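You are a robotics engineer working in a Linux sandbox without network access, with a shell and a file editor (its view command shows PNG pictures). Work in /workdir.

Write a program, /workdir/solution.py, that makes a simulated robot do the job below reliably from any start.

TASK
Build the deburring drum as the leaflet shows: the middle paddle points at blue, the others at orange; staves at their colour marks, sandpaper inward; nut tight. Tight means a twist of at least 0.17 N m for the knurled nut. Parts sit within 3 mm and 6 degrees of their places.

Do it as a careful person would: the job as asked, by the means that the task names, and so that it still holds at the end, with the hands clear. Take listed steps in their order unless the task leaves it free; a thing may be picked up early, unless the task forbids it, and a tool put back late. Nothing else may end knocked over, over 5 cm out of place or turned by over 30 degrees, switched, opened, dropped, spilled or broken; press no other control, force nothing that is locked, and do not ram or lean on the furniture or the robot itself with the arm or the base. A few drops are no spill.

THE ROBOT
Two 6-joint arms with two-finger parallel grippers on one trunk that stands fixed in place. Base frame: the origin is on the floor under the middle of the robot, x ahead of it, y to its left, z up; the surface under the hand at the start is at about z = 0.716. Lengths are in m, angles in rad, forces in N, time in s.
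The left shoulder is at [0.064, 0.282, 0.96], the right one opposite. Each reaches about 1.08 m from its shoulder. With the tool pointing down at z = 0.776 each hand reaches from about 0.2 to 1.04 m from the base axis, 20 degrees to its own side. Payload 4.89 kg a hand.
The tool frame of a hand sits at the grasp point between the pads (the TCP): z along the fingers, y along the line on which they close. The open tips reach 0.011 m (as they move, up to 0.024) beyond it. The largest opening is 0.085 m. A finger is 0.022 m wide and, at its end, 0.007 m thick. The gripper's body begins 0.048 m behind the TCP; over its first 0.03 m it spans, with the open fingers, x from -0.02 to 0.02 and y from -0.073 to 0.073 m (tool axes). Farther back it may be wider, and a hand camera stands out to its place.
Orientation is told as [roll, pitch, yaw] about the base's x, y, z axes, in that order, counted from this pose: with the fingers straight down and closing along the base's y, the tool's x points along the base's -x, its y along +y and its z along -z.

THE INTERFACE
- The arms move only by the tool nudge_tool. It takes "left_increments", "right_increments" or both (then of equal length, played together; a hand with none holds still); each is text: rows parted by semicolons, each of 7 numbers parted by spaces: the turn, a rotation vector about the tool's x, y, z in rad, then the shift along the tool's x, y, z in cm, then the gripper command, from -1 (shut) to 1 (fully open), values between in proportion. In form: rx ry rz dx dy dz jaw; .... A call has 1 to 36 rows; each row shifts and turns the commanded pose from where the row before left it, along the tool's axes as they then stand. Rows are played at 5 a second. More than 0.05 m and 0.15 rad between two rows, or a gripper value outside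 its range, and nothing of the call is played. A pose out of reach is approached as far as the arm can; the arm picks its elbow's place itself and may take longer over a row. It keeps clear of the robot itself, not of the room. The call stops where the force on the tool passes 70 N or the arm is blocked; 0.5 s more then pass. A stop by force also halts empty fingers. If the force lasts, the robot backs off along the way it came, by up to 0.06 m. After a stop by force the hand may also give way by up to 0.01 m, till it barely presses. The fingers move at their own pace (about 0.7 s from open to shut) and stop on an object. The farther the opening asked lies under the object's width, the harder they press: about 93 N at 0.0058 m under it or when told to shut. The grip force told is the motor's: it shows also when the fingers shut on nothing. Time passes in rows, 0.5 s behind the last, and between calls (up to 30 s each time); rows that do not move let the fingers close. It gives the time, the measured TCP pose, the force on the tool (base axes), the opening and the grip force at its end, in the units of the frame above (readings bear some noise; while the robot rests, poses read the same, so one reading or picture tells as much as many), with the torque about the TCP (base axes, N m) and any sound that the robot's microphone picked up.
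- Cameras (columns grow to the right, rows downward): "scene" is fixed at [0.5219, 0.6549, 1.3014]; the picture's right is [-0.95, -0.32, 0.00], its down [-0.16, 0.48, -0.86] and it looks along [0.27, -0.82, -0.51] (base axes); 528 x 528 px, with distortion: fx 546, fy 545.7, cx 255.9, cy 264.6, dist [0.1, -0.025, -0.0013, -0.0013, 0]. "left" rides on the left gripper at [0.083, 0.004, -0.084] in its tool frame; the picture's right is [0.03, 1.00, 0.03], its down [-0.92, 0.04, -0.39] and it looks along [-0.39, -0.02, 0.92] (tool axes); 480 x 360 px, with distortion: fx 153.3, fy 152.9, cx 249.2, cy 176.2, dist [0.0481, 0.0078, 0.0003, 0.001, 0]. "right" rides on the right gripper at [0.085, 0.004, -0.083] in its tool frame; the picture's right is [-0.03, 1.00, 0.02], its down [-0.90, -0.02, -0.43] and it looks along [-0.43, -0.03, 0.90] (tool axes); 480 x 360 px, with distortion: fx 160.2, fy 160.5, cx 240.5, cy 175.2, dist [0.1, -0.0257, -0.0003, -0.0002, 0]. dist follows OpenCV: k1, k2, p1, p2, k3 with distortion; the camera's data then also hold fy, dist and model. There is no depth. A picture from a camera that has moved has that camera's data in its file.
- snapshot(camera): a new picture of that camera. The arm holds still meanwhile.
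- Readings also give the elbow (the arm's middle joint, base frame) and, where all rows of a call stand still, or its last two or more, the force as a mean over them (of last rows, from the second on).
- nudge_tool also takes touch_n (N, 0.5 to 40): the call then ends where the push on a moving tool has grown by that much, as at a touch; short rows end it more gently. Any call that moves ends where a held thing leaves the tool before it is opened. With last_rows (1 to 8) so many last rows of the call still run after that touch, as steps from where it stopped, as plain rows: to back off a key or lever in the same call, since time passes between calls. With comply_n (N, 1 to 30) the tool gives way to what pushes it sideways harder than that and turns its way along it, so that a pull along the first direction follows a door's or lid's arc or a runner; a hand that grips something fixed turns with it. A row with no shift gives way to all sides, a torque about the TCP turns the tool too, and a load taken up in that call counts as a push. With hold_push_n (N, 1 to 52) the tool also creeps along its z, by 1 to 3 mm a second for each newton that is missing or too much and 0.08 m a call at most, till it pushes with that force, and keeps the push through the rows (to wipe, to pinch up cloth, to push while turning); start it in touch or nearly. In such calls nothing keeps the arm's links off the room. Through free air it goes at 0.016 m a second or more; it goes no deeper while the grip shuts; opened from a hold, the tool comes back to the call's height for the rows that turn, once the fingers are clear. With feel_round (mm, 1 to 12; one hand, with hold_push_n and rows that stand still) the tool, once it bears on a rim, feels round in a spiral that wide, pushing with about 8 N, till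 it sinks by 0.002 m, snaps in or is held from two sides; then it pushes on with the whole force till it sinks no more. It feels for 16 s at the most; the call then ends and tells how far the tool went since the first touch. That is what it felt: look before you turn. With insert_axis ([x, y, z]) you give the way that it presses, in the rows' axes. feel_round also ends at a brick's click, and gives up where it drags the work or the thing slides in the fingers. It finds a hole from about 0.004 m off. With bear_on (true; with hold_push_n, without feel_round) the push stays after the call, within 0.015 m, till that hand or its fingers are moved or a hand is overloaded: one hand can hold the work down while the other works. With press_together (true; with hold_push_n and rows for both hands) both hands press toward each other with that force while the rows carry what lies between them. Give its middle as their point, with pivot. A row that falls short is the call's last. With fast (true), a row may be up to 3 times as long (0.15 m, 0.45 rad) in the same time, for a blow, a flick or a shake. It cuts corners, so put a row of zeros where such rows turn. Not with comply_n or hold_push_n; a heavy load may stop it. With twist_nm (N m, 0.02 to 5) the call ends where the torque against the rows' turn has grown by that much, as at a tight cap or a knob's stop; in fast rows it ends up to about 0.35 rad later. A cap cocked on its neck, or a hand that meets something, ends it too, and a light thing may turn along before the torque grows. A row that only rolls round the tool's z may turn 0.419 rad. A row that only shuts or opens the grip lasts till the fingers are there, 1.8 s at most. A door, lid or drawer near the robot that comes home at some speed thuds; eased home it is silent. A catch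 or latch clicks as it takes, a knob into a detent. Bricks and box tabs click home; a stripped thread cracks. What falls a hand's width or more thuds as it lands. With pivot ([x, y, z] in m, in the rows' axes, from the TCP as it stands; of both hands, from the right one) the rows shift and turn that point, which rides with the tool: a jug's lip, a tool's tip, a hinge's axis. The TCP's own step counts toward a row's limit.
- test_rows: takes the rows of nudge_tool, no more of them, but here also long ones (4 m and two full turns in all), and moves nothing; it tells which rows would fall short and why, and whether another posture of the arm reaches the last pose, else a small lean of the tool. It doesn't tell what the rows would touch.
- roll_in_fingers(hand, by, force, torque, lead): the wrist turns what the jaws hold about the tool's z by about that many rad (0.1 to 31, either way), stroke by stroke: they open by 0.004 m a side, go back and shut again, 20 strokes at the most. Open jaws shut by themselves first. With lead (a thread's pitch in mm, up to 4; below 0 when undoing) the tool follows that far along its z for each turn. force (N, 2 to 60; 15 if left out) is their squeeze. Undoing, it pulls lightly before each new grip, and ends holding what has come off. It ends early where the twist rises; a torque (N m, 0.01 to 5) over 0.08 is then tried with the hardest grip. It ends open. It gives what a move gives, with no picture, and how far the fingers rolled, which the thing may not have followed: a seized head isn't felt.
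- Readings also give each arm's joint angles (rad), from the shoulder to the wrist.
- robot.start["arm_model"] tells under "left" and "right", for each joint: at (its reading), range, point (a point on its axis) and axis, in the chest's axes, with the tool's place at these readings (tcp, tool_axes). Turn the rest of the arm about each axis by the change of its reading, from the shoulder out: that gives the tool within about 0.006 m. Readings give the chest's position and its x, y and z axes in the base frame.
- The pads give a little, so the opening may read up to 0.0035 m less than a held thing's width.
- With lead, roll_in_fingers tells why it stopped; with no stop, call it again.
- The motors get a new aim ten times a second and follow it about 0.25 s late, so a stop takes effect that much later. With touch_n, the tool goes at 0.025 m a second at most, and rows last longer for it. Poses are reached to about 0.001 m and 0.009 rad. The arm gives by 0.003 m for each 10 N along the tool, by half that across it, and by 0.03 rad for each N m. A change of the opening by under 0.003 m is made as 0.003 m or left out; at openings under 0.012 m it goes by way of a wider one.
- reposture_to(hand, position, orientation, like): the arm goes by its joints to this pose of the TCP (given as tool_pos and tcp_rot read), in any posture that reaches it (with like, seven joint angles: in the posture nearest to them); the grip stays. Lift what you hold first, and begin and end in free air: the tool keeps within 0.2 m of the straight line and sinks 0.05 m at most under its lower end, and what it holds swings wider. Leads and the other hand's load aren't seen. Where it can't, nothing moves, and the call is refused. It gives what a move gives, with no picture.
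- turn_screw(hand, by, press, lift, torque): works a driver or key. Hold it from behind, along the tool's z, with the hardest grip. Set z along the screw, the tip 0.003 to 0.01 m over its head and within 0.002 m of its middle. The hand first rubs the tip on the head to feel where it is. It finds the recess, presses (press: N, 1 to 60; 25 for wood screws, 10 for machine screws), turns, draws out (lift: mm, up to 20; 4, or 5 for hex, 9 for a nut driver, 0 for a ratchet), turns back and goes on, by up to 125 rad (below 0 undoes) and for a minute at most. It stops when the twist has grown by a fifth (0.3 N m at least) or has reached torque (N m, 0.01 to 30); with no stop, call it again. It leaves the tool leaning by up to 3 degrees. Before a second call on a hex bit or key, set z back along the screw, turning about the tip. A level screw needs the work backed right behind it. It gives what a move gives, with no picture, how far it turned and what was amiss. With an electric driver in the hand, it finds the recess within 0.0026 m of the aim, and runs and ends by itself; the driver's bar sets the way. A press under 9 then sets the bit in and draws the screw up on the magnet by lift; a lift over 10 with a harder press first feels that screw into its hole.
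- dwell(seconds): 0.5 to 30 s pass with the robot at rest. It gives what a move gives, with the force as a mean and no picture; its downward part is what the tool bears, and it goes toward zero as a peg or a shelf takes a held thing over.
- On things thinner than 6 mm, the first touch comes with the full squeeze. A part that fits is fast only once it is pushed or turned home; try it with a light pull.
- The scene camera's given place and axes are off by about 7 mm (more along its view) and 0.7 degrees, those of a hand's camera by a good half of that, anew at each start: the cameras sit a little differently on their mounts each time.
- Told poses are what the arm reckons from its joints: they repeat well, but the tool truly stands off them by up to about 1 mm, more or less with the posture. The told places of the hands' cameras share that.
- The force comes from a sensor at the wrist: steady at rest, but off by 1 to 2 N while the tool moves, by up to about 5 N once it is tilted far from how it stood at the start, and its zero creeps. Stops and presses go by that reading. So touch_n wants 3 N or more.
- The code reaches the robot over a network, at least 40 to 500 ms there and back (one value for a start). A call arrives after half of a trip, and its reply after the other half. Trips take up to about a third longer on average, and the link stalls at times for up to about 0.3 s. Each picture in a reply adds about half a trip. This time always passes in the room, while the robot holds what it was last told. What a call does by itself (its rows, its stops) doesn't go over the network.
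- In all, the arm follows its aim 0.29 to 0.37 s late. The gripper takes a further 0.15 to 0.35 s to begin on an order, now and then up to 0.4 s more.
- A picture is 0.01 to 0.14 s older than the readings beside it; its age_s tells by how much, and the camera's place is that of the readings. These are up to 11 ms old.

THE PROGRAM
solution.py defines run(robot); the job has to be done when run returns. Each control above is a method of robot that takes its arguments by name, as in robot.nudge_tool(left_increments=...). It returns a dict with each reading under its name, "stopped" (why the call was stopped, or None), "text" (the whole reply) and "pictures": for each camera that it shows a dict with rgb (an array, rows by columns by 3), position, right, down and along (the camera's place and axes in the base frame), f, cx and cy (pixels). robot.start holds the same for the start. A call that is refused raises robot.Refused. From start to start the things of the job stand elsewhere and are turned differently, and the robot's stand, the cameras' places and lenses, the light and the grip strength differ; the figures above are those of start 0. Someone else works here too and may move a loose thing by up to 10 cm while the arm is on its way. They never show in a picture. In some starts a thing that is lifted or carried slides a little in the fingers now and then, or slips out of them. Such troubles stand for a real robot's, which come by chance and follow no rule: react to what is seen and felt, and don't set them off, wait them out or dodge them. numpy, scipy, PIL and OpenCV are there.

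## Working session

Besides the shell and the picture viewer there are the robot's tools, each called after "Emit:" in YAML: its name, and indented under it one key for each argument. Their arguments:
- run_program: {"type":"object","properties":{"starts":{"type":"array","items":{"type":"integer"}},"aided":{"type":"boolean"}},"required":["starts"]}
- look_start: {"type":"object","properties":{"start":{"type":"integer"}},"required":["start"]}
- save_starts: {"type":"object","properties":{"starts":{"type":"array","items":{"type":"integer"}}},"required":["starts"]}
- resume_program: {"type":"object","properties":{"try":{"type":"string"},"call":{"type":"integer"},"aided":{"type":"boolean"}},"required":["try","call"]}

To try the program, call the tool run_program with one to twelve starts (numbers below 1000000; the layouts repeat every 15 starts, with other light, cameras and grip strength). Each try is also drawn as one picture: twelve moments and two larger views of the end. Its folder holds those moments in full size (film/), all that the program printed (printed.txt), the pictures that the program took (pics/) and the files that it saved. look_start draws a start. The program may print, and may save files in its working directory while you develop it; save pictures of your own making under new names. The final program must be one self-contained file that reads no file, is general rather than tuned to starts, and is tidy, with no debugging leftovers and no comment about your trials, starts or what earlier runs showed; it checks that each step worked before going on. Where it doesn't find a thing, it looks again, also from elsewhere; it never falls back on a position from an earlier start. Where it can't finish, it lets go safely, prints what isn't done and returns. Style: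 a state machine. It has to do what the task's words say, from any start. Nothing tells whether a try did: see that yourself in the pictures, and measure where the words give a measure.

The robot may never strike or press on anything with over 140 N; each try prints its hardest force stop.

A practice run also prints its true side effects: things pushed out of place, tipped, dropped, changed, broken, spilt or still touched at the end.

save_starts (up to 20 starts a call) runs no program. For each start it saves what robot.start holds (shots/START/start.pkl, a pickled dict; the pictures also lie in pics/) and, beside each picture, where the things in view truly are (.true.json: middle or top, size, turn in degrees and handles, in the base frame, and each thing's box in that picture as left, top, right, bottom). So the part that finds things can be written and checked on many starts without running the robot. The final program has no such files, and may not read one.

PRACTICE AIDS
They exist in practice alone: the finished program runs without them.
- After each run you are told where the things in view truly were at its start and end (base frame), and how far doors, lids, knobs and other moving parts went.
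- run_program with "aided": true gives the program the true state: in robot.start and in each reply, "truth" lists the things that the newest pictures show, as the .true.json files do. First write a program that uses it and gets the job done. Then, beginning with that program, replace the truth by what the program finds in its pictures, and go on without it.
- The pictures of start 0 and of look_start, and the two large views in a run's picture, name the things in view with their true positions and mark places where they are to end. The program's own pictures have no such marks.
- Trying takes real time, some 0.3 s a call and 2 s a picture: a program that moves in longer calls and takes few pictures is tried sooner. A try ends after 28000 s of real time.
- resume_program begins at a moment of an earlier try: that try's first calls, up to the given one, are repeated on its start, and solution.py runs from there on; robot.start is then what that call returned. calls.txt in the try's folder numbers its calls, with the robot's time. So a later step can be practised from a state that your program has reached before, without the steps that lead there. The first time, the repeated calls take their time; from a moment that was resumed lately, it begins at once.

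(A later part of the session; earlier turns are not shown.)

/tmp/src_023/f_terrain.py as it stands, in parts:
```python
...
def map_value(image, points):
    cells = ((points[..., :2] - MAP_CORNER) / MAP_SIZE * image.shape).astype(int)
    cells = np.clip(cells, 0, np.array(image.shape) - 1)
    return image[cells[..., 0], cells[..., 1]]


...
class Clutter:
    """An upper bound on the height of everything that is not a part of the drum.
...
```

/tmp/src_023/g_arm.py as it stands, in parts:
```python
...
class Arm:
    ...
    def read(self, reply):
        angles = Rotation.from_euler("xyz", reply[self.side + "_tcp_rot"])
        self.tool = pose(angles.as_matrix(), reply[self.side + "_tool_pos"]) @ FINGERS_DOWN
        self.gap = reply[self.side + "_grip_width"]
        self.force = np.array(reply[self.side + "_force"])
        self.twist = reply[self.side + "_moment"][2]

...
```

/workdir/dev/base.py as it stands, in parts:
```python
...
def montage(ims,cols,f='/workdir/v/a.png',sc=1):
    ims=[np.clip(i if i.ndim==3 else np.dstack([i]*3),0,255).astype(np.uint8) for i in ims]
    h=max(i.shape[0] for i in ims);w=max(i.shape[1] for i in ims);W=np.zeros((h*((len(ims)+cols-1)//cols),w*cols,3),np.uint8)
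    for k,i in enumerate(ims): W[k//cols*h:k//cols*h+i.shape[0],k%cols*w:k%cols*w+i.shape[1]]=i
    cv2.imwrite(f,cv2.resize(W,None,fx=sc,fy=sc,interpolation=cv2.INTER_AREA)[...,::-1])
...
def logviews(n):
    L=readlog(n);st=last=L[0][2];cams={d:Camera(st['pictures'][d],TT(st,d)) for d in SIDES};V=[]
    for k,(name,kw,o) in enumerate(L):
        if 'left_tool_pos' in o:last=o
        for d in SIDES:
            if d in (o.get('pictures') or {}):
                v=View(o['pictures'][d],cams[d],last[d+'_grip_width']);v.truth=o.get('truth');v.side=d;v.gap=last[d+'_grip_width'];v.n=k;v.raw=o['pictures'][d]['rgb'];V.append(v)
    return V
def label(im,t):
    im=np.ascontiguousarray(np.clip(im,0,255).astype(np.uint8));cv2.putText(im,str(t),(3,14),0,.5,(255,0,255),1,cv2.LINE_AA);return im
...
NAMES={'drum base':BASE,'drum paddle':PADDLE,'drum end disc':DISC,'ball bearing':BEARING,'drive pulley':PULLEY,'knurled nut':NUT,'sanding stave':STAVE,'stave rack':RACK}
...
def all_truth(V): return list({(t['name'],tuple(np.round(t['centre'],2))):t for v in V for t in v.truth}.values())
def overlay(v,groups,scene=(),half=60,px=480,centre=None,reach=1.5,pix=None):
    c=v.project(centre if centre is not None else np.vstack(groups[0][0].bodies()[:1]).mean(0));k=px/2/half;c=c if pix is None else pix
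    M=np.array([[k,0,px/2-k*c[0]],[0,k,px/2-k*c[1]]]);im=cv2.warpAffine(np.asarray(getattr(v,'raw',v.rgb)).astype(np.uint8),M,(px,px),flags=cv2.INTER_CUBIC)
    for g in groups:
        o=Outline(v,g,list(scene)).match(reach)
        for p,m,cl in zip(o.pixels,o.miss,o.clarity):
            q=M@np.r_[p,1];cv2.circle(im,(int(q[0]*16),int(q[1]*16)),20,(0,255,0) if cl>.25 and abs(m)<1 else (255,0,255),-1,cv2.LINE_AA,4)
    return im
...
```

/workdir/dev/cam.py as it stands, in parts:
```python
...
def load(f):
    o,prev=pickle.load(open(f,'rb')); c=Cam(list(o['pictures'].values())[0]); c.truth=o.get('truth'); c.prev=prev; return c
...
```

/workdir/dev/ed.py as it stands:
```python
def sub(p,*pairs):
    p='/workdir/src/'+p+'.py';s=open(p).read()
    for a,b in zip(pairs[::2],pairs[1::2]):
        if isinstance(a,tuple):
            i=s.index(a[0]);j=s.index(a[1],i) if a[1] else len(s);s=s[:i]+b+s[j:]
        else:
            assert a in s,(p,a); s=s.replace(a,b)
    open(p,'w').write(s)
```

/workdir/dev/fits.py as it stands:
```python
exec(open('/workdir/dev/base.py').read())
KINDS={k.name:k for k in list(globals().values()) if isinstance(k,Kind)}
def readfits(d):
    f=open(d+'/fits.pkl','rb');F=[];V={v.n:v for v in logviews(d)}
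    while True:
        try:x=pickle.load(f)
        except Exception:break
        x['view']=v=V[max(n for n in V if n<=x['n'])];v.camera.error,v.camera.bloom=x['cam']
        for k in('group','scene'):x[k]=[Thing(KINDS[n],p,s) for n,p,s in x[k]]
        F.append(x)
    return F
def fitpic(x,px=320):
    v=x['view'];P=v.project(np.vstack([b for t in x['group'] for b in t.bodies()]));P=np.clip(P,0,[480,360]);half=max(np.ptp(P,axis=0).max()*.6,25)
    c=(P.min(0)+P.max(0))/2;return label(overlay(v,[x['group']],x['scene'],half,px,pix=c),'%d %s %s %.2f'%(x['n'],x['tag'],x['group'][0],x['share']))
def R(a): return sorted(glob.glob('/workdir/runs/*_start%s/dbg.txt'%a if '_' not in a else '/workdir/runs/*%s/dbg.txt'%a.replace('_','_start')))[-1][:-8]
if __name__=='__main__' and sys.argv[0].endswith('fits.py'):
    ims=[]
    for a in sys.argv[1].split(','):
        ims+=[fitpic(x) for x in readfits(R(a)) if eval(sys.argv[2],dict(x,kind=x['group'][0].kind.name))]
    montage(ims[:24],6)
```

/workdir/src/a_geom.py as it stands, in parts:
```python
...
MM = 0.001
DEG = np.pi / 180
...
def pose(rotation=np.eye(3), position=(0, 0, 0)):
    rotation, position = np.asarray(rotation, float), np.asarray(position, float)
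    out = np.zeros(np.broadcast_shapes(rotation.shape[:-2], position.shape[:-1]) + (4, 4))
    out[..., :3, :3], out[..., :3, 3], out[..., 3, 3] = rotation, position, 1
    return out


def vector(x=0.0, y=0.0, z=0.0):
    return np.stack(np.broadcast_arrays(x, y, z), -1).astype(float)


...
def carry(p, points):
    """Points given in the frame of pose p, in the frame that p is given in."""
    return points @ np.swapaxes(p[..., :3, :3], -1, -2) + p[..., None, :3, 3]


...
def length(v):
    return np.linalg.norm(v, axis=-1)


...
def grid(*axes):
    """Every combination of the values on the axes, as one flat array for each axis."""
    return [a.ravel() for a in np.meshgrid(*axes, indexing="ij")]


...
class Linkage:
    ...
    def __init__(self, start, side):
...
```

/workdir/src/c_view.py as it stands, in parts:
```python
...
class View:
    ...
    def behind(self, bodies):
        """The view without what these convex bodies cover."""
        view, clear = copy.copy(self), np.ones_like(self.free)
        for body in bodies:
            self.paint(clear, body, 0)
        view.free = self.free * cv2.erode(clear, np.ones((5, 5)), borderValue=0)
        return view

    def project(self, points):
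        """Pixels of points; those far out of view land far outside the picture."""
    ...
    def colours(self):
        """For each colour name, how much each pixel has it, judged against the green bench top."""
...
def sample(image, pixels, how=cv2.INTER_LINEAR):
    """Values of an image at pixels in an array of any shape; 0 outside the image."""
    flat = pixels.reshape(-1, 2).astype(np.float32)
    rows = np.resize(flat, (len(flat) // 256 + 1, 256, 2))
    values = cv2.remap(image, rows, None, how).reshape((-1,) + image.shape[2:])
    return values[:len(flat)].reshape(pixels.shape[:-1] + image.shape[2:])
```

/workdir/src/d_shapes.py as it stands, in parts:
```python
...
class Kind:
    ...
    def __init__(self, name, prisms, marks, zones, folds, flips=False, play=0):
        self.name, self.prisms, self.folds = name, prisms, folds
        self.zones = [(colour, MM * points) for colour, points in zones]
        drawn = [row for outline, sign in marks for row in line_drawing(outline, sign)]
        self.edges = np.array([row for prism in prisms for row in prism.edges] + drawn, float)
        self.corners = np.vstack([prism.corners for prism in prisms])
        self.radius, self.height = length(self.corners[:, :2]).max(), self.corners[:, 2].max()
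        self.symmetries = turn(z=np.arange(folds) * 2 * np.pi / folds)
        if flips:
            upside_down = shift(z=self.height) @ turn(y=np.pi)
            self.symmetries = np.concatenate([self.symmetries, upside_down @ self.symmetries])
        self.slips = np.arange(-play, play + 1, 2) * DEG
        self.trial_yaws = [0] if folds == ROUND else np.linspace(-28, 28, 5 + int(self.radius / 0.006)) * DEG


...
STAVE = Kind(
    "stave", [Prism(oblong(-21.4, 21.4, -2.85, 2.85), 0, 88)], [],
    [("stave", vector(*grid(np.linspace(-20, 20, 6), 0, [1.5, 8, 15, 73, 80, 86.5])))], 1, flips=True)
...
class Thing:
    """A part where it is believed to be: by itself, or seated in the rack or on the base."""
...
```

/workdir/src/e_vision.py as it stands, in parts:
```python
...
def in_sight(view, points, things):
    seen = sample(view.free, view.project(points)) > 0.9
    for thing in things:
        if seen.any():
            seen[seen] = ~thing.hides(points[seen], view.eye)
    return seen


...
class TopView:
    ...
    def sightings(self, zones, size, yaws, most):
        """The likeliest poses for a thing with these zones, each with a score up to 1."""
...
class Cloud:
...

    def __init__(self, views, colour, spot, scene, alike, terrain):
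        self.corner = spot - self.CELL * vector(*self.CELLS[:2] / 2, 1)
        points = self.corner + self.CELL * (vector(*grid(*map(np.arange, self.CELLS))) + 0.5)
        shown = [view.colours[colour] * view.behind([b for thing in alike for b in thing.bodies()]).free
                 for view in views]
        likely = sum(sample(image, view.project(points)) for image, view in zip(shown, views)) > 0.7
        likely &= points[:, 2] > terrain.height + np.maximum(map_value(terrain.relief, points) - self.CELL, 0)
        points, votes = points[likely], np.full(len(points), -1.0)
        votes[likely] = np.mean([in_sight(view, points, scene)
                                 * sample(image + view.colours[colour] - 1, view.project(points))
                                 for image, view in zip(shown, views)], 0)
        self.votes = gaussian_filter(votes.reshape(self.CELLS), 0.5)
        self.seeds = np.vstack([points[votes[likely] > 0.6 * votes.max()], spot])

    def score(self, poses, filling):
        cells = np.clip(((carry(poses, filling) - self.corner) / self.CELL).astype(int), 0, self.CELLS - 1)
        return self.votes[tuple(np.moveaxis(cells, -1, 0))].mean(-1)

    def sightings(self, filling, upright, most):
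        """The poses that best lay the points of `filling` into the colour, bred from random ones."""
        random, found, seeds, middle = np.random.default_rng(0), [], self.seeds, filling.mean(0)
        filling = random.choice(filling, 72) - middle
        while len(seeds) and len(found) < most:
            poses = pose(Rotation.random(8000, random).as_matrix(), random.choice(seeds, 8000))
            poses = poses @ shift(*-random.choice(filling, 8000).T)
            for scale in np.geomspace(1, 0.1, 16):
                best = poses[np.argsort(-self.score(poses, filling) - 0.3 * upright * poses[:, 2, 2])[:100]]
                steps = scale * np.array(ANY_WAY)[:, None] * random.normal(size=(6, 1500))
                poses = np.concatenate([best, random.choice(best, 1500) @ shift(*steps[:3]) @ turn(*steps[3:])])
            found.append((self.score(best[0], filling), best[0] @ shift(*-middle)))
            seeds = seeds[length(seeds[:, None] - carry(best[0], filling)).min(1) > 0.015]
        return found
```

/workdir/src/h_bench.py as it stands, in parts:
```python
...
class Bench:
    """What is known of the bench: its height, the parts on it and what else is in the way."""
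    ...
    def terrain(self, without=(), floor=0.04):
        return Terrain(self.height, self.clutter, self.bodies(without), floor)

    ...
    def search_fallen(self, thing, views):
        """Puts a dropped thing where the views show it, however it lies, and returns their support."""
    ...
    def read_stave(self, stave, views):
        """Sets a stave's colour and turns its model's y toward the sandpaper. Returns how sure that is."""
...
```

Emit:
run_program:
  starts: [56,57,58,59,60,61,62,63,64,65,66,67]
  aided: true

```text
start 56: the program did not end by itself; ended at 225 s after 86 calls; force stops 0; side effects: none; picture: runs/024_start56/film.png
truly, at the start (base frame, m): drum base middle [0.82, 0.026, 0.801], turned -77.0 degrees; sanding stave middle [0.921, 0.215, 0.773], turned -126.0 degrees; sanding stave middle [0.839, 0.275, 0.773], turned 52.0 degrees; sanding stave middle [0.882, 0.335, 0.773], turned -126.0 degrees; sanding stave middle [0.965, 0.275, 0.773], turned -126.0 degrees; sanding stave middle [0.88, 0.245, 0.773], turned -126.0 degrees; sanding stave middle [0.924, 0.305, 0.773], turned 54.0 degrees; drum paddle middle [0.759, 0.282, 0.736], turned 39.0 degrees; drum paddle middle [0.707, 0.187, 0.736], turned 7.0 degrees; drum paddle middle [0.773, -0.114, 0.736], turned -109.0 degrees; drum end disc middle [0.88, -0.212, 0.739], turned -84.0 degrees; ball bearing middle [0.9, -0.079, 0.73], turned 61.0 degrees; drive pulley middle [0.65, -0.256, 0.733], turned 99.0 degrees; knurled nut middle [0.662, -0.077, 0.733], turned 8.0 degrees; red plug middle [0.679, -0.317, 0.73], turned -30.0 degrees; blue plug middle [0.651, -0.373, 0.73], turned 26.0 degrees
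truly, at the end (base frame, m): drum base middle [0.759, 0.086, 0.801], turned -77.0 degrees; sanding stave middle [0.921, 0.215, 0.773], turned -126.0 degrees; sanding stave middle [0.839, 0.275, 0.773], turned 52.0 degrees; sanding stave middle [0.882, 0.335, 0.773], turned -126.0 degrees; sanding stave middle [0.965, 0.275, 0.773], turned -126.0 degrees; sanding stave middle [0.88, 0.245, 0.773], turned -126.0 degrees; sanding stave middle [0.924, 0.305, 0.773], turned 54.0 degrees; drum paddle middle [0.759, 0.282, 0.736], turned 39.0 degrees; drum paddle middle [0.732, 0.194, 0.736], turned 7.0 degrees; drum paddle middle [0.773, -0.114, 0.736], turned -109.0 degrees; drum end disc middle [0.88, -0.212, 0.739], turned -84.0 degrees; ball bearing middle [0.9, -0.079, 0.73], turned 61.0 degrees; drive pulley middle [0.65, -0.256, 0.733], turned 99.0 degrees; knurled nut middle [0.662, -0.077, 0.733], turned 8.0 degrees; thumb nut middle [0.686, 0.4, 0.733], turned -91.0 degrees; stave rack middle [0.902, 0.275, 0.735], turned -126.0 degrees
CALIBRATE: too few pictures show the base where it was
CARRY: injected paddle 6/32

start 57: the program did not end by itself; ended at 186 s after 71 calls; force stops 0; side effects: none; picture: runs/024_start57/film.png
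truly, at the start (base frame, m): drum base middle [0.833, 0.175, 0.794], turned 168.0 degrees; sanding stave middle [0.775, 0.359, 0.767], turned 113.0 degrees; sanding stave middle [0.683, 0.32, 0.767], turned 113.0 degrees; sanding stave middle [0.701, 0.406, 0.767], turned 113.0 degrees; sanding stave middle [0.729, 0.339, 0.767], turned 113.0 degrees; sanding stave middle [0.747, 0.426, 0.767], turned 113.0 degrees; sanding stave middle [0.655, 0.387, 0.767], turned 113.0 degrees; drum paddle middle [0.677, 0.189, 0.73], turned -104.0 degrees; drum paddle middle [0.764, -0.125, 0.73], turned 129.0 degrees; drum paddle middle [0.647, 0.019, 0.73], turned 90.0 degrees; drum end disc middle [0.839, -0.001, 0.734], turned 88.0 degrees; ball bearing middle [0.72, 0.002, 0.725], turned 6.0 degrees; drive pulley middle [0.593, 0.129, 0.728], turned -4.0 degrees; knurled nut middle [0.853, -0.102, 0.728], turned 165.0 degrees; thumb nut middle [0.505, 0.438, 0.728], turned -41.0 degrees; press punch middle [0.594, 0.53, 0.745], turned -46.0 degrees
truly, at the end (base frame, m): drum base middle [0.834, 0.175, 0.794], turned 168.0 degrees; sanding stave middle [0.775, 0.359, 0.767], turned 113.0 degrees; sanding stave middle [0.683, 0.32, 0.767], turned 113.0 degrees; sanding stave middle [0.701, 0.406, 0.767], turned 113.0 degrees; sanding stave middle [0.729, 0.339, 0.767], turned 113.0 degrees; sanding stave middle [0.747, 0.426, 0.767], turned 113.0 degrees; sanding stave middle [0.655, 0.387, 0.767], turned 113.0 degrees; drum paddle middle [0.829, 0.18, 0.75], turned 47.0 degrees; drum paddle middle [0.764, -0.125, 0.73], turned 129.0 degrees; drum paddle middle [0.757, 0.116, 0.73], turned 117.0 degrees; drum end disc middle [0.839, -0.001, 0.734], turned 88.0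 degrees; ball bearing middle [0.72, 0.002, 0.725], turned 6.0 degrees; drive pulley middle [0.593, 0.129, 0.728], turned -4.0 degrees; knurled nut middle [0.853, -0.102, 0.728], turned 165.0 degrees; leaflet middle [1.012, 0.212, 0.836], turned -79.0 degrees; stave rack middle [0.715, 0.373, 0.73], turned -67.0 degrees
CARRY: injected paddle 12/13

start 58: the program crashed; ended at 271 s after 105 calls; force stops 0; side effects: none; picture: runs/024_start58/film.png
truly, at the start (base frame, m): drum base middle [0.792, -0.203, 0.8], turned 179.0 degrees; sanding stave middle [0.772, -0.007, 0.772], turned 87.0 degrees; sanding stave middle [0.873, -0.012, 0.772], turned -93.0 degrees; sanding stave middle [0.87, -0.086, 0.772], turned -94.0 degrees; sanding stave middle [0.819, -0.083, 0.772], turned 87.0 degrees; sanding stave middle [0.768, -0.081, 0.772], turned -93.0 degrees; sanding stave middle [0.823, -0.009, 0.772], turned 87.0 degrees; drum paddle middle [0.635, 0.073, 0.735], turned -73.0 degrees; drum paddle middle [0.639, -0.087, 0.735], turned -92.0 degrees; drum paddle middle [0.66, -0.316, 0.735], turned 115.0 degrees; drum end disc middle [0.756, -0.415, 0.738], turned 147.0 degrees; ball bearing middle [0.555, -0.149, 0.729], turned 59.0 degrees; drive pulley middle [0.541, -0.245, 0.732], turned -88.0 degrees; knurled nut middle [0.551, -0.372, 0.732], turned 77.0 degrees; press punch middle [0.665, 0.247, 0.752], turned -94.0 degrees; press punch middle [0.703, 0.244, 0.752], turned -94.0 degrees
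truly, at the end (base frame, m): drum base middle [0.795, -0.199, 0.8], turned 179.0 degrees; sanding stave middle [0.772, -0.007, 0.772], turned 87.0 degrees; sanding stave middle [0.873, -0.012, 0.772], turned -93.0 degrees; sanding stave middle [0.89, -0.177, 0.727], turned -18.0 degrees; sanding stave middle [0.819, -0.083, 0.772], turned 87.0 degrees; sanding stave middle [0.768, -0.081, 0.772], turned -93.0 degrees; sanding stave middle [0.823, -0.009, 0.772], turned 87.0 degrees; drum paddle middle [0.795, -0.207, 0.795], turned -179.0 degrees; drum paddle middle [0.788, -0.204, 0.775], turned 119.0 degrees; drum paddle middle [0.801, -0.196, 0.754], turned -61.0 degrees; drum end disc middle [0.756, -0.415, 0.738], turned 147.0 degrees; ball bearing middle [0.555, -0.149, 0.729], turned 59.0 degrees; drive pulley middle [0.541, -0.245, 0.732], turned -88.0 degrees; knurled nut middle [0.551, -0.372, 0.732], turned 77.0 degrees; leaflet middle [0.99, -0.244, 0.835], turned -100.0 degrees; stave rack middle [0.821, -0.046, 0.734], turned -93.0 degrees
CARRY: injected orange stave 11/8
Traceback (most recent call last):
  File "solution.py", line 2005, in run
    Job(robot).run()
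    ~~~~~~~~~~~~~~^^
  File "solution.py", line 1609, in run
    state = getattr(self, state.name.lower())()
  File "solution.py", line 1970, in seek
    share = bench.search_fallen(thing, views)
  File "solution.py", line 1239, in search_fallen
    for score, where in cloud.sightings(filling, not kind.flips, 5):
                                                     ^^^^^^^^^^
AttributeError: 'Kind' object has no attribute 'flips'. Did you mean: 'slips'?

start 59: the program crashed; ended at 218 s after 74 calls; force stops 0; side effects: none; picture: runs/024_start59/film.png
truly, at the start (base frame, m): drum base middle [0.873, -0.065, 0.794], turned 85.0 degrees; sanding stave middle [0.808, 0.144, 0.766], turned 98.0 degrees; sanding stave middle [0.819, 0.069, 0.766], turned 98.0 degrees; sanding stave middle [0.86, 0.152, 0.766], turned 98.0 degrees; sanding stave middle [0.911, 0.159, 0.766], turned 98.0 degrees; sanding stave middle [0.871, 0.076, 0.766], turned 98.0 degrees; sanding stave middle [0.922, 0.084, 0.766], turned -81.0 degrees; drum paddle middle [0.669, -0.297, 0.728], turned 156.0 degrees; drum paddle middle [0.62, 0.016, 0.728], turned 146.0 degrees; drum paddle middle [0.728, -0.019, 0.728], turned -39.0 degrees; drum end disc middle [0.883, -0.243, 0.731], turned -58.0 degrees; ball bearing middle [0.751, -0.122, 0.722], turned -138.0 degrees; drive pulley middle [0.646, 0.184, 0.725], turned -140.0 degrees; knurled nut middle [0.722, 0.126, 0.725], turned 172.0 degrees; red plug middle [0.696, -0.357, 0.722], turned 28.0 degrees; press punch middle [0.688, 0.443, 0.741], turned -72.0 degrees
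truly, at the end (base frame, m): drum base middle [0.872, -0.065, 0.794], turned 85.0 degrees; sanding stave middle [0.808, 0.144, 0.766], turned 98.0 degrees; sanding stave middle [0.819, 0.069, 0.766], turned 98.0 degrees; sanding stave middle [0.86, 0.152, 0.766], turned 98.0 degrees; sanding stave middle [0.911, 0.159, 0.766], turned 98.0 degrees; sanding stave middle [0.871, 0.076, 0.766], turned 98.0 degrees; sanding stave middle [0.922, 0.084, 0.766], turned -81.0 degrees; drum paddle middle [0.837, -0.1, 0.748], turned 63.0 degrees; drum paddle middle [0.62, 0.016, 0.728], turned 146.0 degrees; drum paddle middle [0.876, -0.058, 0.748], turned -35.0 degrees; drum end disc middle [0.883, -0.243, 0.731], turned -58.0 degrees; ball bearing middle [0.751, -0.122, 0.722], turned -138.0 degrees; drive pulley middle [0.646, 0.184, 0.725], turned -140.0 degrees; knurled nut middle [0.722, 0.126, 0.725], turned 172.0 degrees; stave rack middle [0.865, 0.114, 0.727], turned -82.0 degrees; green plug middle [0.846, -0.358, 0.722], turned 3.0 degrees
CARRY: injected paddle 21/23
Traceback (most recent call last):
  File "solution.py", line 2005, in run
    Job(robot).run()
    ~~~~~~~~~~~~~~^^
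  File "solution.py", line 1609, in run
    state = getattr(self, state.name.lower())()
  File "solution.py", line 1970, in seek
    share = bench.search_fallen(thing, views)
  File "solution.py", line 1239, in search_fallen
    for score, where in cloud.sightings(filling, not kind.flips, 5):
                                                     ^^^^^^^^^^
AttributeError: 'Kind' object has no attribute 'flips'. Did you mean: 'slips'?

start 60: the program crashed; ended at 143 s after 54 calls; force stops 0; side effects: none; picture: runs/024_start60/film.png
truly, at the start (base frame, m): drum base middle [0.857, -0.079, 0.789], turned -67.0 degrees; sanding stave middle [0.796, 0.114, 0.763], turned -83.0 degrees; sanding stave middle [0.788, 0.185, 0.763], turned -83.0 degrees; sanding stave middle [0.894, 0.125, 0.763], turned -83.0 degrees; sanding stave middle [0.845, 0.12, 0.763], turned 97.0 degrees; sanding stave middle [0.886, 0.196, 0.763], turned 97.0 degrees; sanding stave middle [0.837, 0.191, 0.763], turned -83.0 degrees; drum paddle middle [0.731, 0.106, 0.726], turned -160.0 degrees; drum paddle middle [0.729, 0.003, 0.726], turned 158.0 degrees; drum paddle middle [0.724, -0.16, 0.726], turned -103.0 degrees; drum end disc middle [0.896, -0.268, 0.73], turned 112.0 degrees; ball bearing middle [0.936, 0.05, 0.721], turned 128.0 degrees; drive pulley middle [0.963, -0.146, 0.724], turned -172.0 degrees; knurled nut middle [0.684, -0.285, 0.724], turned -174.0 degrees; thumb nut middle [0.678, 0.293, 0.724], turned -145.0 degrees; press punch middle [0.646, 0.421, 0.741], turned -102.0 degrees
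truly, at the end (base frame, m): drum base middle [0.857, -0.079, 0.789], turned -67.0 degrees; sanding stave middle [0.796, 0.114, 0.763], turned -83.0 degrees; sanding stave middle [0.788, 0.185, 0.763], turned -83.0 degrees; sanding stave middle [0.894, 0.125, 0.763], turned -83.0 degrees; sanding stave middle [0.845, 0.12, 0.763], turned 97.0 degrees; sanding stave middle [0.886, 0.196, 0.763], turned 97.0 degrees; sanding stave middle [0.837, 0.191, 0.763], turned -83.0 degrees; drum paddle middle [0.731, 0.106, 0.726], turned -160.0 degrees; drum paddle middle [0.712, 0.023, 0.726], turned 159.0 degrees; drum paddle middle [0.724, -0.16, 0.726], turned -103.0 degrees; drum end disc middle [0.896, -0.268, 0.73], turned 112.0 degrees; ball bearing middle [0.936, 0.05, 0.721], turned 128.0 degrees; drive pulley middle [0.963, -0.146, 0.724], turned -172.0 degrees; knurled nut middle [0.684, -0.285, 0.724], turned -174.0 degrees; stave rack middle [0.841, 0.155, 0.726], turned -83.0 degrees; thumb nut middle [0.762, 0.277, 0.724], turned -79.0 degrees
CARRY: injected paddle 6/12
Traceback (most recent call last):
  File "solution.py", line 2005, in run
    Job(robot).run()
    ~~~~~~~~~~~~~~^^
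  File "solution.py", line 1609, in run
    state = getattr(self, state.name.lower())()
  File "solution.py", line 1970, in seek
    share = bench.search_fallen(thing, views)
  File "solution.py", line 1239, in search_fallen
    for score, where in cloud.sightings(filling, not kind.flips, 5):
                                                     ^^^^^^^^^^
AttributeError: 'Kind' object has no attribute 'flips'. Did you mean: 'slips'?

start 61: the program crashed; ended at 362 s after 125 calls; force stops 0; side effects: none; picture: runs/024_start61/film.png
truly, at the start (base frame, m): drum base middle [0.871, -0.034, 0.791], turned -125.0 degrees; sanding stave middle [0.843, 0.194, 0.764], turned 113.0 degrees; sanding stave middle [0.937, 0.234, 0.764], turned 113.0 degrees; sanding stave middle [0.919, 0.145, 0.764], turned -67.0 degrees; sanding stave middle [0.89, 0.214, 0.764], turned -67.0 degrees; sanding stave middle [0.872, 0.125, 0.764], turned 113.0 degrees; sanding stave middle [0.966, 0.165, 0.764], turned 113.0 degrees; drum paddle middle [0.756, 0.208, 0.726], turned -178.0 degrees; drum paddle middle [0.702, -0.001, 0.726], turned -74.0 degrees; drum paddle middle [0.694, -0.13, 0.726], turned -83.0 degrees; drum end disc middle [0.851, -0.31, 0.729], turned -120.0 degrees; ball bearing middle [0.719, 0.135, 0.72], turned 53.0 degrees; drive pulley middle [0.671, -0.239, 0.723], turned 72.0 degrees; knurled nut middle [0.661, -0.319, 0.723], turned -87.0 degrees; thumb nut middle [0.67, 0.317, 0.723], turned -75.0 degrees; press punch middle [0.732, 0.395, 0.744], turned -97.0 degrees
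truly, at the end (base frame, m): drum base middle [0.756, -0.037, 0.791], turned -124.0 degrees; sanding stave middle [0.65, 0.006, 0.719], turned 71.0 degrees; sanding stave middle [0.937, 0.234, 0.764], turned 113.0 degrees; sanding stave middle [0.919, 0.145, 0.764], turned -67.0 degrees; sanding stave middle [0.89, 0.214, 0.764], turned -67.0 degrees; sanding stave middle [0.872, 0.125, 0.764], turned 113.0 degrees; sanding stave middle [0.966, 0.165, 0.764], turned 113.0 degrees; drum paddle middle [0.756, -0.044, 0.766], turned 176.0 degrees; drum paddle middle [0.749, -0.04, 0.787], turned 116.0 degrees; drum paddle middle [0.756, -0.029, 0.746], turned -3.0 degrees; drum end disc middle [0.851, -0.31, 0.729], turned -120.0 degrees; ball bearing middle [0.719, 0.135, 0.72], turned 53.0 degrees; drive pulley middle [0.671, -0.239, 0.723], turned 72.0 degrees; knurled nut middle [0.661, -0.319, 0.723], turned -87.0 degrees; red plug middle [0.659, -0.385, 0.72], turned 51.0 degrees; blue plug middle [0.607, -0.417, 0.72], turned -7.0 degrees
CARRY: injected orange stave 18/16
Traceback (most recent call last):
  File "solution.py", line 2005, in run
    Job(robot).run()
    ~~~~~~~~~~~~~~^^
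  File "solution.py", line 1609, in run
    state = getattr(self, state.name.lower())()
  File "solution.py", line 1970, in seek
    share = bench.search_fallen(thing, views)
  File "solution.py", line 1239, in search_fallen
    for score, where in cloud.sightings(filling, not kind.flips, 5):
                                                     ^^^^^^^^^^
AttributeError: 'Kind' object has no attribute 'flips'. Did you mean: 'slips'?

start 62: the program crashed; ended at 289 s after 110 calls; force stops 0; side effects: none; picture: runs/024_start62/film.png
truly, at the start (base frame, m): drum base middle [0.781, -0.075, 0.802], turned -97.0 degrees; sanding stave middle [0.783, 0.155, 0.772], turned 106.0 degrees; sanding stave middle [0.888, 0.184, 0.772], turned 106.0 degrees; sanding stave middle [0.857, 0.093, 0.772], turned -74.0 degrees; sanding stave middle [0.836, 0.17, 0.772], turned -74.0 degrees; sanding stave middle [0.805, 0.078, 0.772], turned -76.0 degrees; sanding stave middle [0.91, 0.107, 0.772], turned 106.0 degrees; drum paddle middle [0.677, 0.123, 0.732], turned -100.0 degrees; drum paddle middle [0.636, -0.006, 0.732], turned -143.0 degrees; drum paddle middle [0.677, -0.214, 0.732], turned -18.0 degrees; drum end disc middle [0.692, -0.344, 0.736], turned -80.0 degrees; ball bearing middle [0.629, -0.098, 0.726], turned -114.0 degrees; drive pulley middle [0.552, -0.29, 0.729], turned -62.0 degrees; knurled nut middle [0.783, -0.221, 0.729], turned -113.0 degrees; red plug middle [0.564, -0.376, 0.725], turned -39.0 degrees; black plug middle [0.589, -0.478, 0.726], turned 7.0 degrees
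truly, at the end (base frame, m): drum base middle [0.781, -0.071, 0.802], turned -98.0 degrees; sanding stave middle [0.783, 0.155, 0.772], turned 106.0 degrees; sanding stave middle [0.888, 0.184, 0.772], turned 106.0 degrees; sanding stave middle [0.883, 0.098, 0.778], turned -75.0 degrees; sanding stave middle [0.836, 0.17, 0.772], turned -74.0 degrees; sanding stave middle [0.805, 0.078, 0.772], turned -76.0 degrees; sanding stave middle [0.913, 0.108, 0.772], turned 106.0 degrees; drum paddle middle [0.778, -0.063, 0.797], turned 22.0 degrees; drum paddle middle [0.786, -0.064, 0.775], turned -38.0 degrees; drum paddle middle [0.79, -0.072, 0.753], turned -98.0 degrees; drum end disc middle [0.692, -0.344, 0.736], turned -80.0 degrees; ball bearing middle [0.629, -0.098, 0.726], turned -114.0 degrees; drive pulley middle [0.552, -0.29, 0.729], turned -62.0 degrees; knurled nut middle [0.783, -0.221, 0.729], turned -113.0 degrees; stave rack middle [0.847, 0.131, 0.731], turned -74.0 degrees; thumb nut middle [0.808, 0.257, 0.729], turned -142.0 degrees
CARRY: injected orange stave 8/42
Traceback (most recent call last):
  File "solution.py", line 2005, in run
    Job(robot).run()
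    ~~~~~~~~~~~~~~^^
  File "solution.py", line 1609, in run
    state = getattr(self, state.name.lower())()
  File "solution.py", line 1970, in seek
    share = bench.search_fallen(thing, views)
  File "solution.py", line 1239, in search_fallen
    for score, where in cloud.sightings(filling, not kind.flips, 5):
                                                     ^^^^^^^^^^
AttributeError: 'Kind' object has no attribute 'flips'. Did you mean: 'slips'?

start 63: the program did not end by itself; ended at 189 s after 69 calls; force stops 0; side effects: none; picture: runs/024_start63/film.png
truly, at the start (base frame, m): drum base middle [0.729, -0.215, 0.798], turned -49.0 degrees; sanding stave middle [0.753, -0.035, 0.77], turned 90.0 degrees; sanding stave middle [0.754, 0.042, 0.77], turned -90.0 degrees; sanding stave middle [0.807, 0.042, 0.77], turned -89.0 degrees; sanding stave middle [0.806, -0.036, 0.77], turned -90.0 degrees; sanding stave middle [0.7, -0.035, 0.77], turned -90.0 degrees; sanding stave middle [0.7, 0.043, 0.77], turned -90.0 degrees; drum paddle middle [0.561, -0.498, 0.73], turned 30.0 degrees; drum paddle middle [0.541, -0.098, 0.73], turned 161.0 degrees; drum paddle middle [0.537, -0.236, 0.73], turned -16.0 degrees; drum end disc middle [0.726, -0.424, 0.734], turned -109.0 degrees; ball bearing middle [0.481, -0.367, 0.724], turned 145.0 degrees; drive pulley middle [0.592, 0.057, 0.728], turned -101.0 degrees; knurled nut middle [0.518, -0.297, 0.727], turned -52.0 degrees; press punch middle [0.643, 0.262, 0.746], turned -106.0 degrees; press punch middle [0.677, 0.252, 0.746], turned -106.0 degrees
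truly, at the end (base frame, m): drum base middle [0.73, -0.214, 0.798], turned -50.0 degrees; sanding stave middle [0.753, -0.035, 0.77], turned 90.0 degrees; sanding stave middle [0.754, 0.042, 0.77], turned -90.0 degrees; sanding stave middle [0.807, 0.042, 0.77], turned -89.0 degrees; sanding stave middle [0.806, -0.036, 0.77], turned -90.0 degrees; sanding stave middle [0.7, -0.035, 0.77], turned -90.0 degrees; sanding stave middle [0.7, 0.043, 0.77], turned -90.0 degrees; drum paddle middle [0.561, -0.498, 0.73], turned 30.0 degrees; drum paddle middle [0.736, -0.209, 0.751], turned -49.0 degrees; drum paddle middle [0.624, -0.233, 0.73], turned 37.0 degrees; drum end disc middle [0.726, -0.424, 0.734], turned -109.0 degrees; ball bearing middle [0.481, -0.367, 0.724], turned 145.0 degrees; drive pulley middle [0.592, 0.057, 0.728], turned -101.0 degrees; knurled nut middle [0.518, -0.297, 0.727], turned -52.0 degrees; blue plug middle [0.438, -0.519, 0.724], turned -7.0 degrees; red plug middle [0.474, -0.564, 0.724], turned -14.0 degrees
CARRY: injected paddle 13/25

start 64: the program crashed; ended at 328 s after 121 calls; force stops 0; side effects: none; picture: runs/024_start64/film.png
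truly, at the start (base frame, m): drum base middle [0.892, 0.243, 0.793], turned 120.0 degrees; sanding stave middle [0.698, 0.498, 0.765], turned 81.0 degrees; sanding stave middle [0.75, 0.489, 0.765], turned 81.0 degrees; sanding stave middle [0.789, 0.405, 0.765], turned -99.0 degrees; sanding stave middle [0.738, 0.414, 0.765], turned 82.0 degrees; sanding stave middle [0.686, 0.422, 0.765], turned -99.0 degrees; sanding stave middle [0.802, 0.481, 0.765], turned 81.0 degrees; drum paddle middle [0.761, 0.285, 0.726], turned -174.0 degrees; drum paddle middle [0.71, 0.14, 0.726], turned -138.0 degrees; drum paddle middle [0.704, 0.049, 0.726], turned 144.0 degrees; drum end disc middle [0.902, 0.051, 0.73], turned -103.0 degrees; ball bearing middle [0.79, 0.172, 0.72], turned -99.0 degrees; drive pulley middle [0.88, -0.07, 0.724], turned 41.0 degrees; knurled nut middle [0.755, -0.109, 0.723], turned -87.0 degrees; thumb nut middle [0.62, 0.521, 0.723], turned -135.0 degrees; press punch middle [0.622, 0.627, 0.74], turned -77.0 degrees
truly, at the end (base frame, m): drum base middle [0.895, 0.245, 0.793], turned 120.0 degrees; sanding stave middle [0.698, 0.498, 0.765], turned 81.0 degrees; sanding stave middle [0.75, 0.489, 0.765], turned 81.0 degrees; sanding stave middle [0.795, 0.267, 0.719], turned -5.0 degrees; sanding stave middle [0.738, 0.414, 0.765], turned 82.0 degrees; sanding stave middle [0.686, 0.422, 0.765], turned -99.0 degrees; sanding stave middle [0.802, 0.481, 0.765], turned 81.0 degrees; drum paddle middle [0.902, 0.241, 0.747], turned -121.0 degrees; drum paddle middle [0.896, 0.237, 0.768], turned 179.0 degrees; drum paddle middle [0.902, 0.241, 0.789], turned -121.0 degrees; drum end disc middle [0.902, 0.051, 0.73], turned -103.0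 degrees; ball bearing middle [0.79, 0.172, 0.72], turned -99.0 degrees; drive pulley middle [0.88, -0.07, 0.724], turned 41.0 degrees; knurled nut middle [0.755, -0.109, 0.723], turned -87.0 degrees; stave rack middle [0.744, 0.452, 0.726], turned -99.0 degrees; palm knob middle [0.835, 0.569, 0.732], turned -33.0 degrees
GRASP: the fingers did not close on the paddle
CARRY: injected orange stave 18/32
Traceback (most recent call last):
  File "solution.py", line 2005, in run
    Job(robot).run()
    ~~~~~~~~~~~~~~^^
  File "solution.py", line 1609, in run
    state = getattr(self, state.name.lower())()
  File "solution.py", line 1970, in seek
    share = bench.search_fallen(thing, views)
  File "solution.py", line 1239, in search_fallen
    for score, where in cloud.sightings(filling, not kind.flips, 5):
                                                     ^^^^^^^^^^
AttributeError: 'Kind' object has no attribute 'flips'. Did you mean: 'slips'?

start 65: the program crashed; ended at 239 s after 90 calls; force stops 0; side effects: none; picture: runs/024_start65/film.png
truly, at the start (base frame, m): drum base middle [0.932, 0.105, 0.788], turned 81.0 degrees; sanding stave middle [0.914, 0.273, 0.76], turned 113.0 degrees; sanding stave middle [0.867, 0.253, 0.76], turned 113.0 degrees; sanding stave middle [0.933, 0.363, 0.76], turned -67.0 degrees; sanding stave middle [0.885, 0.342, 0.76], turned -67.0 degrees; sanding stave middle [0.962, 0.293, 0.76], turned -67.0 degrees; sanding stave middle [0.837, 0.322, 0.76], turned -67.0 degrees; drum paddle middle [0.785, 0.149, 0.722], turned 41.0 degrees; drum paddle middle [0.735, 0.068, 0.722], turned -123.0 degrees; drum paddle middle [0.745, -0.024, 0.722], turned -167.0 degrees; drum end disc middle [0.951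, -0.089, 0.725], turned -170.0 degrees; ball bearing middle [0.808, -0.169, 0.716], turned 161.0 degrees; drive pulley middle [0.76, -0.209, 0.719], turned -168.0 degrees; knurled nut middle [0.917, -0.261, 0.719], turned -179.0 degrees; red plug middle [0.777, -0.333, 0.716], turned -22.0 degrees; black plug middle [0.841, -0.336, 0.717], turned 5.0 degrees
truly, at the end (base frame, m): drum base middle [0.933, 0.105, 0.788], turned 81.0 degrees; sanding stave middle [0.914, 0.273, 0.76], turned 113.0 degrees; sanding stave middle [0.867, 0.253, 0.76], turned 113.0 degrees; sanding stave middle [0.933, 0.363, 0.76], turned -67.0 degrees; sanding stave middle [0.885, 0.342, 0.76], turned -67.0 degrees; sanding stave middle [0.962, 0.293, 0.76], turned -67.0 degrees; sanding stave middle [0.837, 0.322, 0.76], turned -67.0 degrees; drum paddle middle [0.93, 0.113, 0.762], turned 21.0 degrees; drum paddle middle [0.938, 0.112, 0.741], turned -39.0 degrees; drum paddle middle [0.803, 0.009, 0.722], turned -76.0 degrees; drum end disc middle [0.951, -0.089, 0.725], turned -170.0 degrees; ball bearing middle [0.808, -0.169, 0.716], turned 161.0 degrees; drive pulley middle [0.76, -0.209, 0.719], turned -168.0 degrees; knurled nut middle [0.917, -0.261, 0.719], turned -179.0 degrees; stave rack middle [0.9, 0.308, 0.721], turned -67.0 degrees; leaflet middle [1.16, 0.087, 0.825], turned -85.0 degrees
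CARRY: injected paddle 15/13
Traceback (most recent call last):
  File "solution.py", line 2005, in run
    Job(robot).run()
    ~~~~~~~~~~~~~~^^
  File "solution.py", line 1609, in run
    state = getattr(self, state.name.lower())()
  File "solution.py", line 1970, in seek
    share = bench.search_fallen(thing, views)
  File "solution.py", line 1239, in search_fallen
    for score, where in cloud.sightings(filling, not kind.flips, 5):
                                                     ^^^^^^^^^^
AttributeError: 'Kind' object has no attribute 'flips'. Did you mean: 'slips'?

start 66: the program crashed; ended at 335 s after 114 calls; force stops 0; side effects: none; picture: runs/024_start66/film.png
truly, at the start (base frame, m): drum base middle [0.744, -0.11, 0.801], turned 22.0 degrees; sanding stave middle [0.764, 0.09, 0.771], turned -80.0 degrees; sanding stave middle [0.71, 0.08, 0.771], turned 99.0 degrees; sanding stave middle [0.819, 0.1, 0.771], turned -80.0 degrees; sanding stave middle [0.695, 0.159, 0.771], turned -80.0 degrees; sanding stave middle [0.804, 0.179, 0.771], turned -81.0 degrees; sanding stave middle [0.75, 0.169, 0.771], turned -80.0 degrees; drum paddle middle [0.599, 0.132, 0.73], turned 98.0 degrees; drum paddle middle [0.596, -0.25, 0.73], turned -88.0 degrees; drum paddle middle [0.586, -0.134, 0.73], turned -56.0 degrees; drum end disc middle [0.767, -0.306, 0.733], turned -157.0 degrees; ball bearing middle [0.569, -0.352, 0.723], turned 76.0 degrees; drive pulley middle [0.597, -0.033, 0.727], turned 119.0 degrees; knurled nut middle [0.625, -0.299, 0.726], turned -63.0 degrees; black plug middle [0.661, -0.408, 0.724], turned -35.0 degrees; press punch middle [0.539, 0.351, 0.745], turned -82.0 degrees
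truly, at the end (base frame, m): drum base middle [0.745, -0.108, 0.801], turned 22.0 degrees; sanding stave middle [0.764, 0.09, 0.771], turned -80.0 degrees; sanding stave middle [0.71, 0.08, 0.771], turned 99.0 degrees; sanding stave middle [0.819, 0.1, 0.771], turned -80.0 degrees; sanding stave middle [0.695, 0.159, 0.771], turned -80.0 degrees; sanding stave middle [0.822, -0.004, 0.722], turned -13.0 degrees; sanding stave middle [0.75, 0.169, 0.771], turned -80.0 degrees; drum paddle middle [0.742, -0.1, 0.796], turned 22.0 degrees; drum paddle middle [0.736, -0.106, 0.773], turned 82.0 degrees; drum paddle middle [0.739, -0.114, 0.751], turned 142.0 degrees; drum end disc middle [0.767, -0.306, 0.733], turned -157.0 degrees; ball bearing middle [0.569, -0.352, 0.723], turned 76.0 degrees; drive pulley middle [0.597, -0.033, 0.727], turned 119.0 degrees; knurled nut middle [0.625, -0.299, 0.726], turned -63.0 degrees; stave rack middle [0.757, 0.13, 0.729], turned -80.0 degrees; leaflet middle [0.984, -0.096, 0.833], turned -93.0 degrees
CARRY: injected orange stave 16/17
Traceback (most recent call last):
  File "solution.py", line 2005, in run
    Job(robot).run()
    ~~~~~~~~~~~~~~^^
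  File "solution.py", line 1609, in run
    state = getattr(self, state.name.lower())()
  File "solution.py", line 1970, in seek
    share = bench.search_fallen(thing, views)
  File "solution.py", line 1239, in search_fallen
    for score, where in cloud.sightings(filling, not kind.flips, 5):
                                                     ^^^^^^^^^^
AttributeError: 'Kind' object has no attribute 'flips'. Did you mean: 'slips'?

start 67: the program crashed; ended at 198 s after 74 calls; force stops 0; side effects: none; picture: runs/024_start67/film.png
truly, at the start (base frame, m): drum base middle [0.788, -0.113, 0.794], turned 113.0 degrees; sanding stave middle [0.749, 0.127, 0.765], turned -105.0 degrees; sanding stave middle [0.768, 0.205, 0.765], turned -104.0 degrees; sanding stave middle [0.695, 0.14, 0.765], turned -104.0 degrees; sanding stave middle [0.715, 0.218, 0.765], turned 76.0 degrees; sanding stave middle [0.822, 0.191, 0.765], turned 76.0 degrees; sanding stave middle [0.802, 0.113, 0.765], turned 76.0 degrees; drum paddle middle [0.59, -0.315, 0.724], turned 113.0 degrees; drum paddle middle [0.641, -0.031, 0.724], turned -49.0 degrees; drum paddle middle [0.608, -0.194, 0.724], turned 54.0 degrees; drum end disc middle [0.788, -0.296, 0.727], turned -7.0 degrees; ball bearing middle [0.595, -0.135, 0.717], turned 106.0 degrees; drive pulley middle [0.619, 0.152, 0.721], turned -90.0 degrees; knurled nut middle [0.673, -0.15, 0.721], turned -12.0 degrees; thumb nut middle [0.666, 0.274, 0.721], turned -131.0 degrees; green plug middle [0.751, -0.41, 0.717], turned 8.0 degrees
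truly, at the end (base frame, m): drum base middle [0.789, -0.112, 0.794], turned 113.0 degrees; sanding stave middle [0.749, 0.127, 0.765], turned -105.0 degrees; sanding stave middle [0.768, 0.205, 0.765], turned -104.0 degrees; sanding stave middle [0.695, 0.14, 0.765], turned -104.0 degrees; sanding stave middle [0.715, 0.218, 0.765], turned 76.0 degrees; sanding stave middle [0.822, 0.191, 0.765], turned 76.0 degrees; sanding stave middle [0.802, 0.113, 0.765], turned 76.0 degrees; drum paddle middle [0.796, -0.117, 0.745], turned -128.0 degrees; drum paddle middle [0.716, -0.072, 0.736], turned -117.0 degrees; drum paddle middle [0.608, -0.194, 0.724], turned 54.0 degrees; drum end disc middle [0.788, -0.296, 0.727], turned -7.0 degrees; ball bearing middle [0.595, -0.135, 0.717], turned 106.0 degrees; drive pulley middle [0.619, 0.152, 0.721], turned -90.0 degrees; knurled nut middle [0.673, -0.15, 0.721], turned -12.0 degrees; leaflet middle [1.033, -0.078, 0.826], turned -97.0 degrees; green plug middle [0.751, -0.41, 0.717], turned 8.0 degrees
CARRY: injected paddle 16/24
Traceback (most recent call last):
  File "solution.py", line 2005, in run
    Job(robot).run()
    ~~~~~~~~~~~~~~^^
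  File "solution.py", line 1609, in run
    state = getattr(self, state.name.lower())()
  File "solution.py", line 1970, in seek
    share = bench.search_fallen(thing, views)
  File "solution.py", line 1239, in search_fallen
    for score, where in cloud.sightings(filling, not kind.flips, 5):
                                                     ^^^^^^^^^^
AttributeError: 'Kind' object has no attribute 'flips'. Did you mean: 'slips'?
```

```bash
cd /workdir && export OMP_NUM_THREADS=1 OPENBLAS_NUM_THREADS=1; free -m | head -2; cat /sys/fs/cgroup/memory.max /sys/fs/cgroup/memory.events /sys/fs/cgroup/memory.peak 2>/dev/null | tr '\n' ' '; dmesg 2>/dev/null | tail -3 | cut -c1-200; tail -2 runs/024_start56/dbg.txt
cat > /tmp/e.py <<'E'
exec(open('/workdir/dev/ed.py').read())
sub('d_shapes','self.name, self.prisms, self.folds = name, prisms, folds','self.name, self.prisms, self.folds, self.flips = name, prisms, folds, flips')
sub('e_vision',('    def __init__(self, views, colour, spot, scene, alike, terrain):','    def score(self, poses'),'''    def __init__(self, views, colour, spot, scene, alike, terrain):
        self.corner, self.votes = spot - self.CELL * vector(*self.CELLS[:2] / 2, 1), -np.ones(self.CELLS, np.float32)
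        bodies = [body for thing in alike for body in thing.bodies()]
        shown = {view: view.colours[colour] * view.behind(bodies).free for view in views}
        likely = []
        for level in range(1, self.CELLS[2]):
            points = self.corner + self.CELL * (vector(*grid(*map(np.arange, self.CELLS[:2])), level) + 0.5)
            points = points[points[:, 2] > map_value(terrain.clutter, points) - 0.01]
            likely.append(points[sum(sample(shown[view], view.project(points)) for view in views) > 0.9])
        points = np.vstack(likely + [spot])
        votes = np.mean([in_sight(view, points, scene)
                         * sample(shown[view] + view.colours[colour] - 1, view.project(points)) for view in views], 0)
        self.votes[self.cells(points)] = votes
        self.votes, self.seeds = gaussian_filter(self.votes, 0.5), points[votes >= votes.max() - 0.4]

    def cells(self, points):
        return tuple(np.moveaxis(np.clip(((points - self.corner) / self.CELL).astype(int), 0, self.CELLS - 1), -1, 0))

''',('    def score(self, poses','    def sightings(self, filling'),'''    def score(self, poses, filling):
        return self.votes[self.cells(carry(poses, filling))].mean(-1)

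''','8000','4000')
E
python /tmp/e.py; cat > dev/t_seek.py <<'E'
exec(open('/workdir/dev/fits.py').read().split("if __name__")[0])
import resource
def seeks(d):
    f=open(d+'/seeks.pkl','rb');V=logviews(d)
    while True:
        try:x=pickle.load(f)
        except Exception:return
        B=Bench();B.height,B.size=x['height'],x['size'];B.clutter=Clutter(B.height);B.clutter.heights,B.clutter.bench=x['clutter']
        un=lambda p:Thing(KINDS[p[0]],p[1],p[2],p[3]);t=un(x['thing']);B.stock=[un(p) for p in x['scene']]+[t];B.missing=[t]
        W=[[v for v in V if v.n<=x['n'] and np.allclose(v.told,p)][-1] for p in x['views']]
        for v in W:v.camera.error,v.camera.bloom=x['cams'][v.side]
        known=np.array([o.middle for o in B.things if o.kind is t.kind]+[(9,9,9)])
        T=[u for u in all_truth(W) if NAMES.get(u['name']) is t.kind]
        u=max(T,key=lambda u:length(known-u['centre']).min()) if T else None
        yield x['n'],B,t,W,u
if sys.argv[0].endswith('t_seek.py'):
    ims=[];verbose='-v' in sys.argv
    if verbose: dbg=print
    for a in sys.argv[1].split(','):
        a,*ns=a.split(':')
        for n,B,t,W,u in seeks(R(a)):
            if ns and str(n) not in ns: continue
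            t0=time.time();p0=t.middle;sh=B.search_fallen(t,W);dt=time.time()-t0
            side=B.read_stave(t,W) if t.kind is STAVE else 0
            print(a,n,t,'share %.2f side %.1f'%(sh,side),'err',((t.middle-u['centre'])/MM).round(1),'tilt',round(np.arccos(np.clip(t.pose[2,2],-1,1))/DEG),u['tilt'],'from',((np.array(u['centre'])-p0)/MM).round(),'%.1fs'%dt)
            ims+=[label(overlay(v,[[t]],B.things,45,240,centre=np.array(u['centre'])),'%s %d %.2f'%(a,n,sh)) for v in W]
    montage(ims[:48],8);print(resource.getrusage(0).ru_maxrss//1000,'MB')
E
python dev/t_seek.py 56,57,58,59,60,61,62,63,64,65,66,67
```

```text
               total        used        free      shared  buff/cache   available
Mem:            3984         350        3587          13         272        3634
[78 210] missing ['paddle']
[78 210] SEEK
56 86 paddle share 0.11 side 0.0 err [-181.8 -117.4    2.5] tilt 8 0 from [ 22.  22. -63.] 9.3s
57 71 paddle share 0.82 side 0.0 err [7.2 2.9 0.6] tilt 0 0 from [ -76.  -59. -167.] 9.5s
58 105 orange stave share 0.22 side 0.0 err [-6.5 23.8 40. ] tilt 0 90 from [  56.    0. -144.] 1.6s
59 74 paddle share 0.08 side 0.0 err [-149.4  140.7   87.8] tilt 36 0 from [ -31.  -31. -150.] 7.0s
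60 54 paddle share 0.12 side 0.0 err [-116.2  -62.6   47.6] tilt 12 0 from [-66.  47. -86.] 11.1s
61 125 orange stave share 0.85 side 5.6 err [-0.   0.1  2.4] tilt 90 90 from [ -66.   64. -146.] 1.3s
62 110 orange stave share 0.93 side 10.7 err [ 0.5  0.2 -0.4] tilt 141 39 from [ 45.  22. -99.] 2.2s
63 69 paddle share 0.10 side 0.0 err [-186.3   37.6    4.2] tilt 7 0 from [  -3.    0. -105.] 10.9s
64 121 orange stave share 0.24 side 4.4 err [10.1 -8.3 36.9] tilt 36 90 from [ -18.  -30. -118.] 1.6s
65 90 paddle share 0.14 side 0.0 err [-86.7  30.7  57.3] tilt 7 180 from [-130.  -96. -170.] 8.2s
66 114 orange stave share 0.89 side 7.8 err [-0.9  0.8  2.2] tilt 90 90 from [  29.  110. -148.] 1.6s
67 74 paddle share 0.04 side 0.0 err [-211.3  -99.7   -5. ] tilt 13 29 from [ -20.   13. -123.] 12.3s
732 MB
```

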